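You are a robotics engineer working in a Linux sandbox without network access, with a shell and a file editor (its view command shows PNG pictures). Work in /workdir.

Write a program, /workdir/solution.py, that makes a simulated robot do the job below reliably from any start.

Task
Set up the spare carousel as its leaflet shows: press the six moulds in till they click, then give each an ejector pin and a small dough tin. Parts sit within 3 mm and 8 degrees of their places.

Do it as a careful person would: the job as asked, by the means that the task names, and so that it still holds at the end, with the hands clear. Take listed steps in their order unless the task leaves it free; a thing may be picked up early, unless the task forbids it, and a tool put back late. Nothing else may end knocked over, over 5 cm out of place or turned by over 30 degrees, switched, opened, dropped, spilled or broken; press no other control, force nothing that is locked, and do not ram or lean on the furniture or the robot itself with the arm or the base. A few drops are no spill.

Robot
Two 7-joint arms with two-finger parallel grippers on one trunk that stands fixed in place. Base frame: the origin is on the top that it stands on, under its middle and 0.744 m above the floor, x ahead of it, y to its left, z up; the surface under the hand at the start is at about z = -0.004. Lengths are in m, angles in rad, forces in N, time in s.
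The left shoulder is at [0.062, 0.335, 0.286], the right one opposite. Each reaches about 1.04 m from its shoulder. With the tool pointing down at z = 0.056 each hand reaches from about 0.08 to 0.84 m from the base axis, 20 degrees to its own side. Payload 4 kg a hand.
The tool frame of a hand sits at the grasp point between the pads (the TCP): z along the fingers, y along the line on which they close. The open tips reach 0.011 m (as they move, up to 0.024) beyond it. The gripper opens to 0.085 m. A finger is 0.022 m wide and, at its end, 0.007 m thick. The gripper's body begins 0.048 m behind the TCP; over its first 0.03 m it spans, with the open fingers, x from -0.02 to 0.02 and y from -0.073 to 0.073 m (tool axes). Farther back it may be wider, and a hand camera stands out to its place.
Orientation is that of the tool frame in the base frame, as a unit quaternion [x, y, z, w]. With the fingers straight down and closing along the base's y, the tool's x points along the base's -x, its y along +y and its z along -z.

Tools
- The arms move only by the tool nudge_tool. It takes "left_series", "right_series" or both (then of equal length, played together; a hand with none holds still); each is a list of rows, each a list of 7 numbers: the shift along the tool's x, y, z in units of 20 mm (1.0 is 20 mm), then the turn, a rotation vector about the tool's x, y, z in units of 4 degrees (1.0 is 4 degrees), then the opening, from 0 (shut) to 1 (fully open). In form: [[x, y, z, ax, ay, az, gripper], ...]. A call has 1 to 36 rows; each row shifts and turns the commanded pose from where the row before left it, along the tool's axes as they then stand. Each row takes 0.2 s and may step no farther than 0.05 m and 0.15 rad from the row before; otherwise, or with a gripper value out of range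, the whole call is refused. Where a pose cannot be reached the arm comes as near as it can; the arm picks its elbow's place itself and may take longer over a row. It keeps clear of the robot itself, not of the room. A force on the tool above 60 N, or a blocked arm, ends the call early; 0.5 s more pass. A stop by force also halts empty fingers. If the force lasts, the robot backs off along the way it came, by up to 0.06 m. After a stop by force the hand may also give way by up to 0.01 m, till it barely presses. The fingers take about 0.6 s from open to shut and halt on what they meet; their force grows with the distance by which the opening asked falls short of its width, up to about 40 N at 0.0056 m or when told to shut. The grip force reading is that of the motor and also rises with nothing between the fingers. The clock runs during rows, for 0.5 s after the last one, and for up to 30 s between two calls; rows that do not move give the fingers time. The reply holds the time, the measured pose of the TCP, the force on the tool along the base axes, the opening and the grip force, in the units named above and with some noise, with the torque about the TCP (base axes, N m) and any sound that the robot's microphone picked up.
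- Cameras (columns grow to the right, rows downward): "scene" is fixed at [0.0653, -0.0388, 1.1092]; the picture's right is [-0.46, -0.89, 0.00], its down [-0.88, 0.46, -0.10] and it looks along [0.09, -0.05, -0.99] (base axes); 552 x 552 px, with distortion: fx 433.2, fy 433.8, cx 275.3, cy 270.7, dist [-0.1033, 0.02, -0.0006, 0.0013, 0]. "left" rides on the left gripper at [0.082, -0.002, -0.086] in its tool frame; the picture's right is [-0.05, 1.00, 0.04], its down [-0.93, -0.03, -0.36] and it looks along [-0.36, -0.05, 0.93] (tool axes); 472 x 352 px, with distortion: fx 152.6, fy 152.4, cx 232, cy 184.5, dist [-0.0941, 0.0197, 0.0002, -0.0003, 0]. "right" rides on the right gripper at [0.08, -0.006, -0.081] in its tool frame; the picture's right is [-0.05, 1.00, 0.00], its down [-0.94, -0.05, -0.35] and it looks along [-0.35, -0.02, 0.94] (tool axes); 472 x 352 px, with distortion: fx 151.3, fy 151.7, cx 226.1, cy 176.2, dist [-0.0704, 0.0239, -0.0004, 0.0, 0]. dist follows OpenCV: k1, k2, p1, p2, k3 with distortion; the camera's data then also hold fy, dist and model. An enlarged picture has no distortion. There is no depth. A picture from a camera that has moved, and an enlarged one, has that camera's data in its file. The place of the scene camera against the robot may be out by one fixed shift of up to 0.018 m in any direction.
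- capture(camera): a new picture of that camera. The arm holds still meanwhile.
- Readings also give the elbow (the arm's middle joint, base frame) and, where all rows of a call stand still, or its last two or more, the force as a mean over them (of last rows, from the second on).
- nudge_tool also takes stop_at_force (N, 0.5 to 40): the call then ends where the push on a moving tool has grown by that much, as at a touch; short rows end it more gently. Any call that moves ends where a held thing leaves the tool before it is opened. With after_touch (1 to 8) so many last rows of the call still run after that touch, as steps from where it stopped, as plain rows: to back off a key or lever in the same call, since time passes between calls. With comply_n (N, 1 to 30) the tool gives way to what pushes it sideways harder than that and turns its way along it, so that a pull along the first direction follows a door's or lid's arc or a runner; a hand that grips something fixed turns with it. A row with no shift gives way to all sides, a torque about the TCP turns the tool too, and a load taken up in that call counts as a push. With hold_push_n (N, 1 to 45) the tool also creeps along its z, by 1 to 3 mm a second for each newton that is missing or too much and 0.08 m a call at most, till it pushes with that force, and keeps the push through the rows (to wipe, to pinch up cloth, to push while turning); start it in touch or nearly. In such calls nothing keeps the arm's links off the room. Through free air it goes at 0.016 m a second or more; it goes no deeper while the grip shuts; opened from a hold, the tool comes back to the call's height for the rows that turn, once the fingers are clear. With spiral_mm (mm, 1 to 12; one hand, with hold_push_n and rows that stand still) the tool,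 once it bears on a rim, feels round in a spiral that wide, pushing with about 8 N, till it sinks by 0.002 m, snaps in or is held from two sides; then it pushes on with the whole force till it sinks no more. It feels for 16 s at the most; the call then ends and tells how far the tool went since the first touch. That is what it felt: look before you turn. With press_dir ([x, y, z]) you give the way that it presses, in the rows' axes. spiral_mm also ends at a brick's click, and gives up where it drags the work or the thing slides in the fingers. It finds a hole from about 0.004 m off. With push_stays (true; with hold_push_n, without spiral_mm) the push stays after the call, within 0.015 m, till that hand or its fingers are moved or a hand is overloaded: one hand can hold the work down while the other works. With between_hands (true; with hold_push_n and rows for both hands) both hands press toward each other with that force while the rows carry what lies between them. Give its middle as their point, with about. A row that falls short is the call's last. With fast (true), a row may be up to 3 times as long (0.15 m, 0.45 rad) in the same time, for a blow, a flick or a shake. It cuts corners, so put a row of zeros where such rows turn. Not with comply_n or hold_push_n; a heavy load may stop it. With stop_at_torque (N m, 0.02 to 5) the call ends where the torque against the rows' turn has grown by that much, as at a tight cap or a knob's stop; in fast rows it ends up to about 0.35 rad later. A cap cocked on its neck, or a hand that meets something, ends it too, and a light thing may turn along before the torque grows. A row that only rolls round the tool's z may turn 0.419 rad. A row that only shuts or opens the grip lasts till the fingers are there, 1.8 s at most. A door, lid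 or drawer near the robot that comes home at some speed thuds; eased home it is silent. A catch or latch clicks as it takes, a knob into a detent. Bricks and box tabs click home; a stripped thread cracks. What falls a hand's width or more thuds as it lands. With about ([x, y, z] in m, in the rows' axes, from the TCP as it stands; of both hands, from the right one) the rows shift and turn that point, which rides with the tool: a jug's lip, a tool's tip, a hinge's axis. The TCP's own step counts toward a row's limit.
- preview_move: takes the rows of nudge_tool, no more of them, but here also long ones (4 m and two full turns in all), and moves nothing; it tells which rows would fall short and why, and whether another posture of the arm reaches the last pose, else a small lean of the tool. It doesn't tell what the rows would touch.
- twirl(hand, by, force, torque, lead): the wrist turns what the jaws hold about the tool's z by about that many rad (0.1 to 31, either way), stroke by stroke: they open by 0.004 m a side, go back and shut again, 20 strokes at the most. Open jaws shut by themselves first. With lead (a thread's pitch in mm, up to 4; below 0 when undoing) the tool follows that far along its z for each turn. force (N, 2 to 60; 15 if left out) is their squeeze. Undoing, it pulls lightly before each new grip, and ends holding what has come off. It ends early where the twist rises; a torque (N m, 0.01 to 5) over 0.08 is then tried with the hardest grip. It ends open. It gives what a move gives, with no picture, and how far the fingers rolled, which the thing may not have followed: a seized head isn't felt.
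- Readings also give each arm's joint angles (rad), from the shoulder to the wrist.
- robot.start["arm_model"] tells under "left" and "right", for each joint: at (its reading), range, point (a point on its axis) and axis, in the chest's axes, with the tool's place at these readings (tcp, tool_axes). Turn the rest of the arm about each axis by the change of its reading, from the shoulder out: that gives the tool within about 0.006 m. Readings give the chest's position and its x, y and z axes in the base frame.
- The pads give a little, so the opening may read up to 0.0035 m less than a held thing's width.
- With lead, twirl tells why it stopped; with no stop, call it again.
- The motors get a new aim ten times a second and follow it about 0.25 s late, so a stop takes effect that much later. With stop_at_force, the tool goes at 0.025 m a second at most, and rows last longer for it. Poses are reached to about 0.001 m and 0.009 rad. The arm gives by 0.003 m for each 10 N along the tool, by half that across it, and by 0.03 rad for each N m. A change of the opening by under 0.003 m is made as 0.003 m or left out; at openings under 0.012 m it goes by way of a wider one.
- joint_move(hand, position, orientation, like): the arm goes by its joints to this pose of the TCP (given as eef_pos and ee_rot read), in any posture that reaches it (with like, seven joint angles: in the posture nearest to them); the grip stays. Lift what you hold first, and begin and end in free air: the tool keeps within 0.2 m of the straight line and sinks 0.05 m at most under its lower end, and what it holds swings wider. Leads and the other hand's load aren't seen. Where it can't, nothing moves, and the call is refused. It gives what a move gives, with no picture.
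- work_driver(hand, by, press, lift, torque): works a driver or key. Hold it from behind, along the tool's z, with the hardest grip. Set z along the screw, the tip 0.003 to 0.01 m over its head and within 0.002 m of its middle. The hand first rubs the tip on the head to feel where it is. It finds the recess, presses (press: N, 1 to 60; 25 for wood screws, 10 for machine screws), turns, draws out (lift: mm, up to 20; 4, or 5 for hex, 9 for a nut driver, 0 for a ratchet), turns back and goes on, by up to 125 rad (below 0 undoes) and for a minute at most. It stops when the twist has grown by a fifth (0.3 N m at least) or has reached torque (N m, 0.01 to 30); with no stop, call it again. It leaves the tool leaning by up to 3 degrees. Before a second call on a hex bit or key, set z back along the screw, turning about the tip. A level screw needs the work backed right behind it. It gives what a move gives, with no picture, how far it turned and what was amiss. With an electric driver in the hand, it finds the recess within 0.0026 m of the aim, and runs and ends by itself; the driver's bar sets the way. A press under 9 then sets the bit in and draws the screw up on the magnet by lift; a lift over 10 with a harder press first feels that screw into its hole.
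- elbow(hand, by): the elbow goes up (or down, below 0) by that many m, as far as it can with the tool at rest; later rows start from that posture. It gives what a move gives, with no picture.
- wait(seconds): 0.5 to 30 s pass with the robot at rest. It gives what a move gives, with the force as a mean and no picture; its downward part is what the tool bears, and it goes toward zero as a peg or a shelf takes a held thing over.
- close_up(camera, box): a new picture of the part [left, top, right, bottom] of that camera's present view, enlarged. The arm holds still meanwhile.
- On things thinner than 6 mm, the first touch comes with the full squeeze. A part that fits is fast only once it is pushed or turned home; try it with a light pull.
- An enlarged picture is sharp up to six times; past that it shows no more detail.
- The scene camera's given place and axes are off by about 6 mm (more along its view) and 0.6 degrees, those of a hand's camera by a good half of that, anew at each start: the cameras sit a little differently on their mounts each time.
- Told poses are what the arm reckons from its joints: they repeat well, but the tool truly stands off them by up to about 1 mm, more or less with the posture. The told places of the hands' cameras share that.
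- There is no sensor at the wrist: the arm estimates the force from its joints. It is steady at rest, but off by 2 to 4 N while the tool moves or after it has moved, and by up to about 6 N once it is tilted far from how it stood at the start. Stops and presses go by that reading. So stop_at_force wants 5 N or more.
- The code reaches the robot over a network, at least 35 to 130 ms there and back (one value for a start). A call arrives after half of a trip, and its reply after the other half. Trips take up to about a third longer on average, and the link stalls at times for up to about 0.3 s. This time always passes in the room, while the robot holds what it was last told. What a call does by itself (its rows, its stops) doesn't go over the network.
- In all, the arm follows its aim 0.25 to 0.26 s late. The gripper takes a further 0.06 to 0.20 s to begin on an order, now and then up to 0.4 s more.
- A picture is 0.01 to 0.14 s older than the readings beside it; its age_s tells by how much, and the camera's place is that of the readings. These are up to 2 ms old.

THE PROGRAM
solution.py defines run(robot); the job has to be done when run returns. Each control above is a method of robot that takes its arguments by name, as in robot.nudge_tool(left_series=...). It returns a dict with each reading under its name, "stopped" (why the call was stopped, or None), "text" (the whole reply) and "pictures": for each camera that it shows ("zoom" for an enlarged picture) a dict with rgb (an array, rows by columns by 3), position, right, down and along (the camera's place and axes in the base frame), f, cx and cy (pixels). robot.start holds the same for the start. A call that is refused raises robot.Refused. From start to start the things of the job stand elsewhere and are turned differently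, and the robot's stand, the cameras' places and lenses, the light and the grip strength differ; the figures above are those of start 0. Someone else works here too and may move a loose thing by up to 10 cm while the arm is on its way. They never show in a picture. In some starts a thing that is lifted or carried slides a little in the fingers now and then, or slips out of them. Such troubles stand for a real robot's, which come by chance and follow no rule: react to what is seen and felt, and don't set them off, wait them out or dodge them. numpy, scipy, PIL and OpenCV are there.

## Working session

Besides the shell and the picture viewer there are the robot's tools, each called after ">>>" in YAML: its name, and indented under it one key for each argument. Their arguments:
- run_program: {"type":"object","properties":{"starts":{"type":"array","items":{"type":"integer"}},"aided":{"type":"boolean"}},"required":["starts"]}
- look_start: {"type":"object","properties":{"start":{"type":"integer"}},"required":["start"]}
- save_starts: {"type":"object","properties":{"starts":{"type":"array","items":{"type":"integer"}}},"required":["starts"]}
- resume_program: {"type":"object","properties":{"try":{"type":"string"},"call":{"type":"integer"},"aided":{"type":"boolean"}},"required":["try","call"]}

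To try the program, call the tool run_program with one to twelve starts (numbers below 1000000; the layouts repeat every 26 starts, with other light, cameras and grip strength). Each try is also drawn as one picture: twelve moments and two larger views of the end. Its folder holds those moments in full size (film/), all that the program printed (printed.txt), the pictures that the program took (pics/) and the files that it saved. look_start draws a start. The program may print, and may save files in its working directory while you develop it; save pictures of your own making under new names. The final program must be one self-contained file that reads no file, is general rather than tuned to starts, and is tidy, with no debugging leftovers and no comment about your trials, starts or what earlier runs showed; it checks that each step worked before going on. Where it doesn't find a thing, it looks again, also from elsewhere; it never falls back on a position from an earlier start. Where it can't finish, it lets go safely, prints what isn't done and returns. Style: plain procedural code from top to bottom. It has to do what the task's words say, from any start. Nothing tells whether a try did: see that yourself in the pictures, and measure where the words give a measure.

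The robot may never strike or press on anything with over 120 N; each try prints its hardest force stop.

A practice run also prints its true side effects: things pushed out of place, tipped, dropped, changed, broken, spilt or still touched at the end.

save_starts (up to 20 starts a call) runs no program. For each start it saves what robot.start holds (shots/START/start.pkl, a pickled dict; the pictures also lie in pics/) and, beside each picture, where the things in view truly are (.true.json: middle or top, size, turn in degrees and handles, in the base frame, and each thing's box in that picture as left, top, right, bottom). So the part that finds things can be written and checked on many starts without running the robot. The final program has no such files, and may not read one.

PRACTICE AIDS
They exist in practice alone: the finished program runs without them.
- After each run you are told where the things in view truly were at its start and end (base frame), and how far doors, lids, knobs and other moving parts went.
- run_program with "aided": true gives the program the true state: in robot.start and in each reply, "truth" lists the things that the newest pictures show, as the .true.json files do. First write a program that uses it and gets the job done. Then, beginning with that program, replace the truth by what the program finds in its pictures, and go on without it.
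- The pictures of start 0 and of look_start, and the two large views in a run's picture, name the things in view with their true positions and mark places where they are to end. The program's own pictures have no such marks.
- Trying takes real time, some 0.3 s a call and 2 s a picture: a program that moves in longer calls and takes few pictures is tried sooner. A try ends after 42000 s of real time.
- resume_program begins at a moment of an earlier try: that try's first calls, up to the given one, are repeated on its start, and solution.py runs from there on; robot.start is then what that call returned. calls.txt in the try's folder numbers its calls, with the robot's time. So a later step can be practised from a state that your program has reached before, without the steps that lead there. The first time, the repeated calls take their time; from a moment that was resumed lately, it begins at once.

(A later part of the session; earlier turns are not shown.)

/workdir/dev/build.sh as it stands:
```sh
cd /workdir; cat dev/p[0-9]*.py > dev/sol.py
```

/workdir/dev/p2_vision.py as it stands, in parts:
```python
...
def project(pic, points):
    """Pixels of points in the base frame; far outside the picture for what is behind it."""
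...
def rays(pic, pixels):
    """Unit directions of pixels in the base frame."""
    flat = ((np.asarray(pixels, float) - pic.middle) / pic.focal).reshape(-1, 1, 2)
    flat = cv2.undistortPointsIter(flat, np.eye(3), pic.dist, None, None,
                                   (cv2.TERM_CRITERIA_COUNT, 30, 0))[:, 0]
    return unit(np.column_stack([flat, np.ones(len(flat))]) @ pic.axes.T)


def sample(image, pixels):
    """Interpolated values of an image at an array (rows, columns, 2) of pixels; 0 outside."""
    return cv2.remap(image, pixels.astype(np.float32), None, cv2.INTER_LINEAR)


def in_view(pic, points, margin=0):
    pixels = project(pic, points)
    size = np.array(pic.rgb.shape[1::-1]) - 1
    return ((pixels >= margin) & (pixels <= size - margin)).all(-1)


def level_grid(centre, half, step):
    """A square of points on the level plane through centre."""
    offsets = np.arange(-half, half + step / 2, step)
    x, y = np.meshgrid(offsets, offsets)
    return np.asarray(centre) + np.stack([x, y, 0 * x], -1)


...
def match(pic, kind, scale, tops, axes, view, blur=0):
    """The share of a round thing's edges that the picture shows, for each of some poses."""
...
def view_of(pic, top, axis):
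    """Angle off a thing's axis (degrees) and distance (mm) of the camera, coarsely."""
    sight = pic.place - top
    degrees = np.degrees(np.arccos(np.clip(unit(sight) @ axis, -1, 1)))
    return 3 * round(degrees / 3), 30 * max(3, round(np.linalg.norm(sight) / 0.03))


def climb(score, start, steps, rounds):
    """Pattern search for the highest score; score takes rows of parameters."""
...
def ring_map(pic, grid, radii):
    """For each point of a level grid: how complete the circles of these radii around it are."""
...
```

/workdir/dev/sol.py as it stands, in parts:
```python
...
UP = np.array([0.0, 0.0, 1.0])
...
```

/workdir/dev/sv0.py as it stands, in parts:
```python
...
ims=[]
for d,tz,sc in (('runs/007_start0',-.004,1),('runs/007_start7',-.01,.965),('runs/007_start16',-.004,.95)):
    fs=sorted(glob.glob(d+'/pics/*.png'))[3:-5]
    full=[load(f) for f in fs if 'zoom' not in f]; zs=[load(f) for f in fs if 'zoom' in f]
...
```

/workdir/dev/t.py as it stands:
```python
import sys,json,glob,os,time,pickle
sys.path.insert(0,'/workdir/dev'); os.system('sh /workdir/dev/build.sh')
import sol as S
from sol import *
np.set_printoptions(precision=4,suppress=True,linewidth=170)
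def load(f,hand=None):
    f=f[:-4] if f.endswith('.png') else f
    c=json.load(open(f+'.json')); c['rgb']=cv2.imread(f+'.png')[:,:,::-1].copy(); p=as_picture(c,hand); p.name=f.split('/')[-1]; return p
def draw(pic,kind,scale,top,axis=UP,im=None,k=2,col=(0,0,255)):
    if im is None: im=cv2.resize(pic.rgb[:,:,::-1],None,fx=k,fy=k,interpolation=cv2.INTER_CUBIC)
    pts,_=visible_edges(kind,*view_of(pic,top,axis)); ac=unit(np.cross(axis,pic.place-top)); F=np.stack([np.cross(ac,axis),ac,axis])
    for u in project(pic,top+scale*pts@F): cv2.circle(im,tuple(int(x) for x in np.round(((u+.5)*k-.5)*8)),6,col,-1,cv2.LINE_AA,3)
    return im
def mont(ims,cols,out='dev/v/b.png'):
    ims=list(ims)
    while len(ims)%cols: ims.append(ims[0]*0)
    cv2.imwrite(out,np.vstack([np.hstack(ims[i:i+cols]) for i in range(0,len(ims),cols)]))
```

View /workdir/runs/007_start7/film.png

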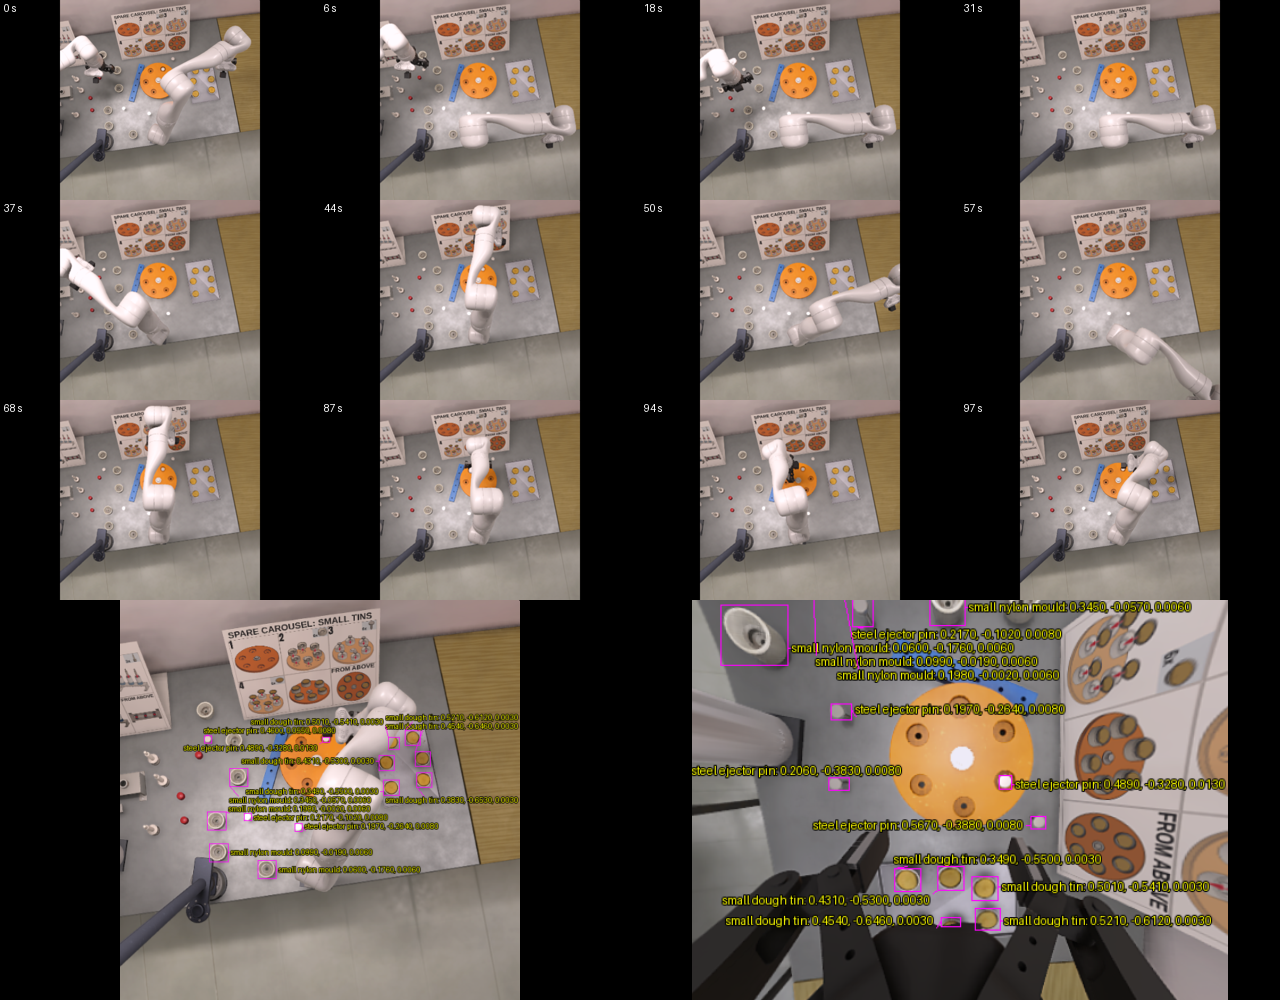

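```bash
cd /workdir && cat > dev/mast.py <<'E'
from t import *
ims=[]
for f in ['runs/007_start0/pics/007_left','runs/007_start0/pics/035_right','runs/007_start0/pics/041_right','runs/007_start0/pics/013_left','shots/25/pics/000_scene','shots/21/pics/000_scene']:
    p=load(f); k=3 if 'scene' not in f else 2.5
    im=cv2.resize(p.rgb[:,:,::-1],None,fx=k,fy=k,interpolation=cv2.INTER_CUBIC); im=np.uint8(255*(im/255.)**.6)
    for z in np.arange(0,0.5,0.05):
        u=(project(p,np.array([0,0,z]))+.5)*k; cv2.circle(im,tuple(int(x) for x in u),2,(0,0,255),-1); cv2.putText(im,'%d'%round(z*100),tuple(int(x) for x in u),0,.35,(0,255,255))
    for d,c in (((.1,0,0),(255,0,0)),((0,.1,0),(0,255,0))):
        u=(project(p,np.array(d))+.5)*k; cv2.circle(im,tuple(int(x) for x in u),3,c,-1)
    u=(project(p,np.array([0,0,.15]))*k).astype(int); im=cv2.copyMakeBorder(im,600,600,600,600,0)[u[1]+350:u[1]+850,u[0]+350:u[0]+850]
    ims.append(im)
mont(ims,3)
E
python3 dev/mast.py
```

```text
(no output)
```

View /workdir/dev/v/b.png

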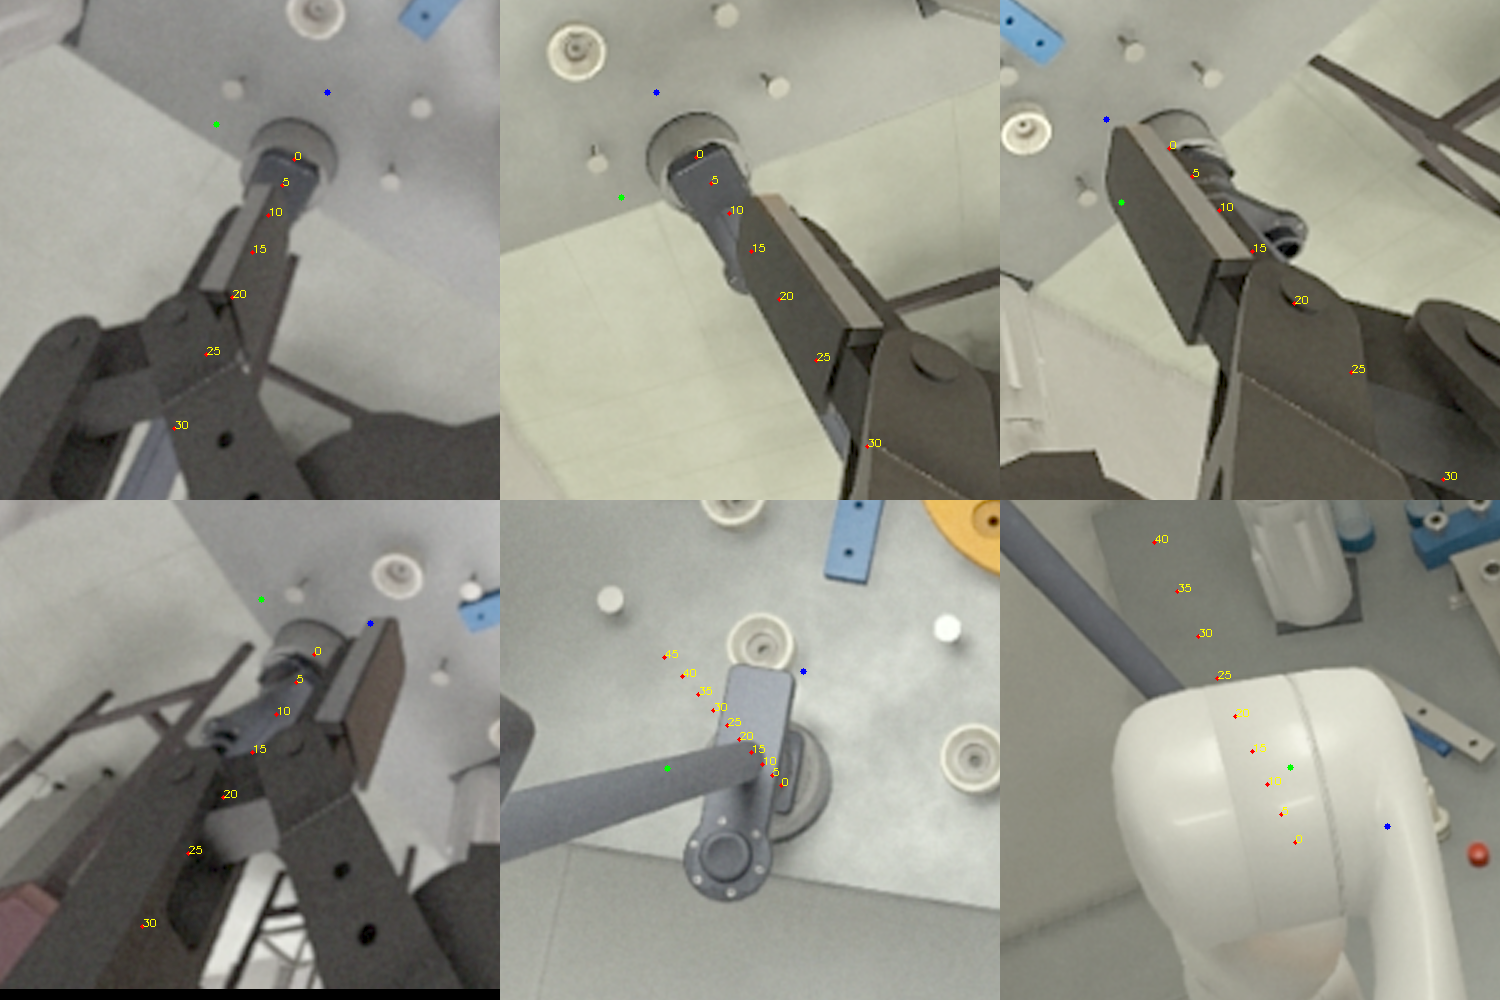

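```bash
cd /workdir && cat > dev/mast2.py <<'E'
from t import *
X,Y,Z=np.meshgrid(np.arange(-.5,.2,.005),np.arange(-.2,.2,.005),np.arange(0,.9,.005),indexing='ij'); P=np.stack([X,Y,Z],-1).reshape(X.shape[0],-1,3)
n=np.zeros(P.shape[:2]); o=n.copy()
for i in os.listdir('shots'):
    p=load(f'shots/{i}/pics/000_scene'); rgb=p.rgb.astype(np.float32); rgb/=np.median(rgb,(0,1))
    m=np.float32((rgb[...,1]<0.8)&(rgb[...,2]>rgb[...,0]*1.1)); m=cv2.dilate(m,np.ones((3,3)))
    u=project(p,P); o+=sample(m,u); n+=sample(m*0+1,u)
f=(o/(n+3)).reshape(X.shape)
a=f.max(1).T[::-1]; b=f.max(0).T[::-1]
im=cv2.resize(cv2.applyColorMap(np.uint8(np.hstack([a,b])*255),cv2.COLORMAP_JET),None,fx=4,fy=4)
cv2.imwrite('dev/v/b.png',im)
for k in range(0,180,4):
    m=f[:,:,k]>0.62
    if m.any(): print('%.2f'%Z[0,0,k],X[:,:,k][m].min().round(3),X[:,:,k][m].max().round(3),Y[:,:,k][m].min().round(3),Y[:,:,k][m].max().round(3),f[:,:,k].max().round(2),end=' | ')
ims=[]
for i in (7,12,16,19,2,3,9,14):
    p=load(f'shots/{i}/pics/000_scene'); k=3
    im=cv2.resize(p.rgb[:,:,::-1],None,fx=k,fy=k,interpolation=cv2.INTER_CUBIC); im=np.uint8(255*(im/255.)**.6)
    for z in np.arange(0,0.5,0.05):
        u=(project(p,np.array([0,0,z]))+.5)*k; cv2.circle(im,tuple(int(x) for x in u),2,(0,0,255),-1)
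    u=(project(p,np.array([0,0,.1]))*k).astype(int); im=cv2.copyMakeBorder(im,600,600,600,600,0)[u[1]+420:u[1]+780,u[0]+420:u[0]+780]
    ims.append(im)
mont(ims,4,'dev/v/a.png')
E
python3 dev/mast2.py
```

```text
0.00 -0.105 0.04 -0.04 0.05 0.83 | 0.02 -0.11 0.045 -0.035 0.05 0.85 | 0.04 -0.105 0.04 -0.035 0.05 0.87 | 0.06 -0.11 0.055 -0.04 0.045 0.89 | 0.08 -0.115 0.055 -0.035 0.045 0.89 | 0.10 -0.115 0.055 -0.04 0.045 0.89 | 0.12 -0.11 0.05 -0.04 0.045 0.89 | 0.14 -0.105 0.03 -0.04 0.045 0.87 | 0.16 -0.105 0.015 -0.04 0.04 0.85 | 0.18 -0.095 0.015 -0.045 0.04 0.83 | 0.20 -0.095 0.005 -0.04 0.045 0.89 | 0.22 -0.09 -0.005 -0.035 0.045 0.86 | 0.24 -0.085 -0.005 -0.035 0.045 0.89 | 0.26 -0.085 -0.015 -0.025 0.045 0.92 | 0.28 -0.085 -0.02 -0.035 0.04 0.91 | 0.30 -0.085 -0.02 -0.03 0.04 0.91 | 0.32 -0.085 -0.03 -0.035 0.04 0.91 | 0.34 -0.085 -0.03 -0.03 0.035 0.91 | 0.36 -0.09 -0.04 -0.03 0.03 0.91 | 0.38 -0.095 -0.045 -0.025 0.025 0.88 | 0.40 -0.1 -0.05 -0.025 0.025 0.86 | 0.42 -0.105 -0.055 -0.02 0.025 0.87 | 0.44 -0.115 -0.065 -0.02 0.02 0.88 | 0.46 -0.125 -0.07 -0.02 0.02 0.88 | 0.48 -0.125 -0.07 -0.02 0.02 0.87 | 0.50 -0.13 -0.08 -0.015 0.02 0.89 | 0.52 -0.14 -0.08 -0.015 0.02 0.88 | 0.54 -0.145 -0.085 -0.015 0.02 0.9 | 0.56 -0.145 -0.09 -0.015 0.015 0.89 | 0.58 -0.16 -0.095 -0.02 0.02 0.89 | 0.60 -0.16 -0.1 -0.02 0.02 0.87 | 0.62 -0.17 -0.105 -0.02 0.02 0.88 | 0.64 -0.165 -0.105 -0.03 0.025 0.88 | 0.66 -0.17 -0.115 -0.04 0.04 0.87 | 0.68 -0.17 -0.115 -0.045 0.045 0.86 | 0.70 -0.165 -0.115 -0.045 0.045 0.83 | 0.72 -0.165 -0.1 -0.035 0.055 0.83 | 0.74 -0.165 -0.1 -0.06 0.05 0.83 | 0.76 -0.165 -0.095 -0.055 0.06 0.81 | 0.78 -0.165 -0.095 -0.055 0.055 0.8 | 0.80 -0.165 -0.09 -0.065 0.055 0.79 | 0.82 -0.165 -0.09 -0.055 0.04 0.76 | 0.84 -0.16 -0.09 -0.05 0.035 0.73 | 0.86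 -0.16 -0.095 -0.045 0.045 0.7 | 0.88 -0.155 -0.105 -0.04 0.045 0.68 | 
```

View /workdir/dev/v/a.png

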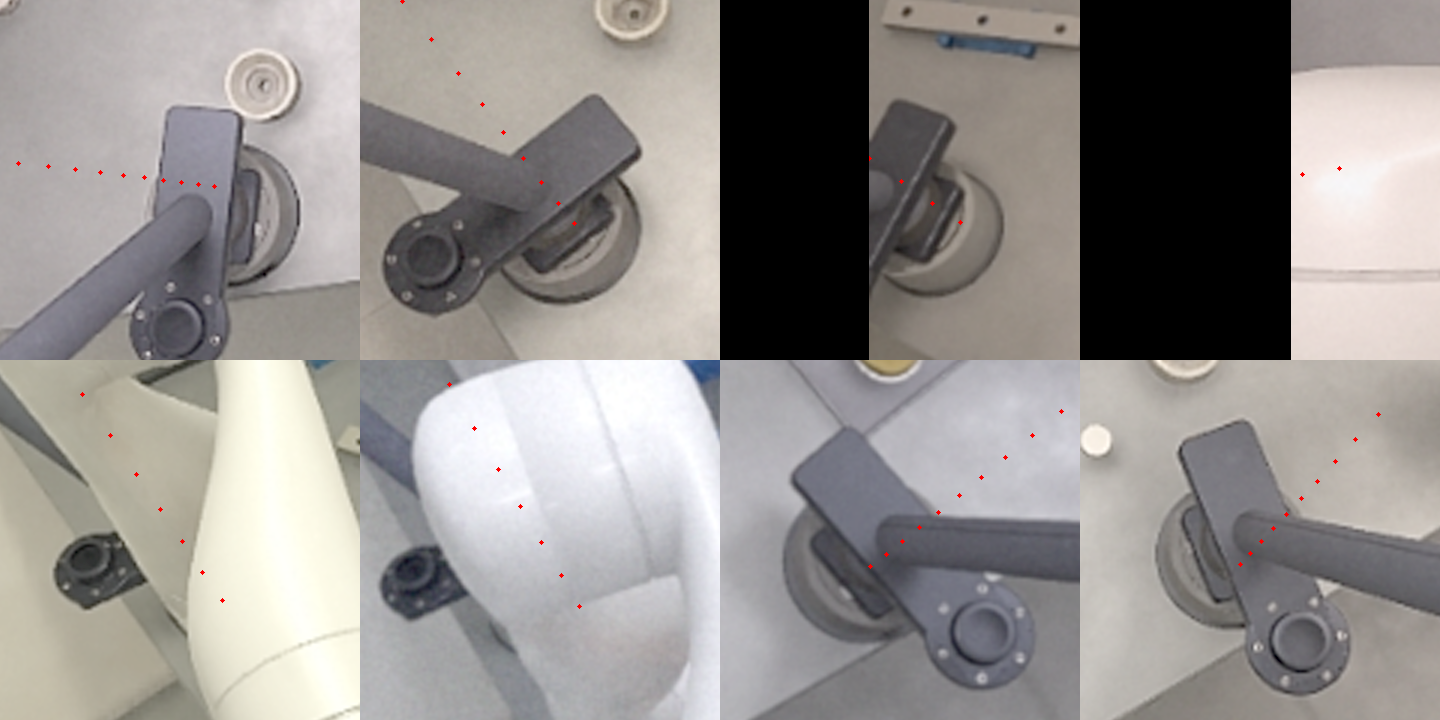

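```bash
cd /workdir
cat > dev/sv1.py <<'E'
from t import *
rows={k:[] for k in ('mould','pin','tin')}
for d,tz,sc in (('runs/007_start0',-.004,1),('runs/007_start7',-.01,.965),('runs/007_start16',-.004,.95)):
    fs=sorted(glob.glob(d+'/pics/*.png'))[3:-5]
    zs=[load(f) for f in fs if 'zoom' in f]; t0=time.time()
    for kind,h,radii in (('mould',.033,[.0238,.0275]),('pin',.037,[.0112]),('tin',.0205,[.0232,.0256])):
        for p in zs:
            r=rays(p,[[236,176]])[0]; mid=p.place+r*(tz+h*sc-p.place[2])/r[2]
            G=level_grid(mid,0.3,0.0012); m=ring_map(p,G,np.array(radii)*sc)
            for i,j in zip(*np.nonzero((m==cv2.dilate(m,np.ones((15,15))))&(m>.22))):
                v=view_of(p,G[i,j],UP)
                top,sh=climb(lambda r:match(p,kind,sc,r,UP,v),G[i,j],[.001,.001,0],3)
                u=project(p,top); w=int(project(p,top+p.axes[:,0]*.04)[0]-u[0])
                if not in_view(p,top,5): continue
                c=cv2.resize(cv2.getRectSubPix(p.rgb,(2*w,2*w),tuple(float(x) for x in u)),(60,60),interpolation=cv2.INTER_CUBIC)[:,:,::-1].copy()
                cv2.putText(c,'%d %d'%(sh*100,m[i,j]*100),(1,9),0,.35,(0,0,255))
                rows[kind].append((sh,c))
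    print(time.time()-t0)
ims=[]
for k,L in rows.items():
    L.sort(key=lambda x:-x[0]); print(k,len(L)); n={'mould':78,'pin':260,'tin':104}[k]
    L=[c for _,c in L[:n]]; ims+=L+[L[0]*0]*(-len(L)%26)
mont(ims,26)
E
python3 dev/sv1.py
```

```text
18.383204698562622
18.54869508743286
17.54344868659973
mould 572
pin 4343
tin 717
```

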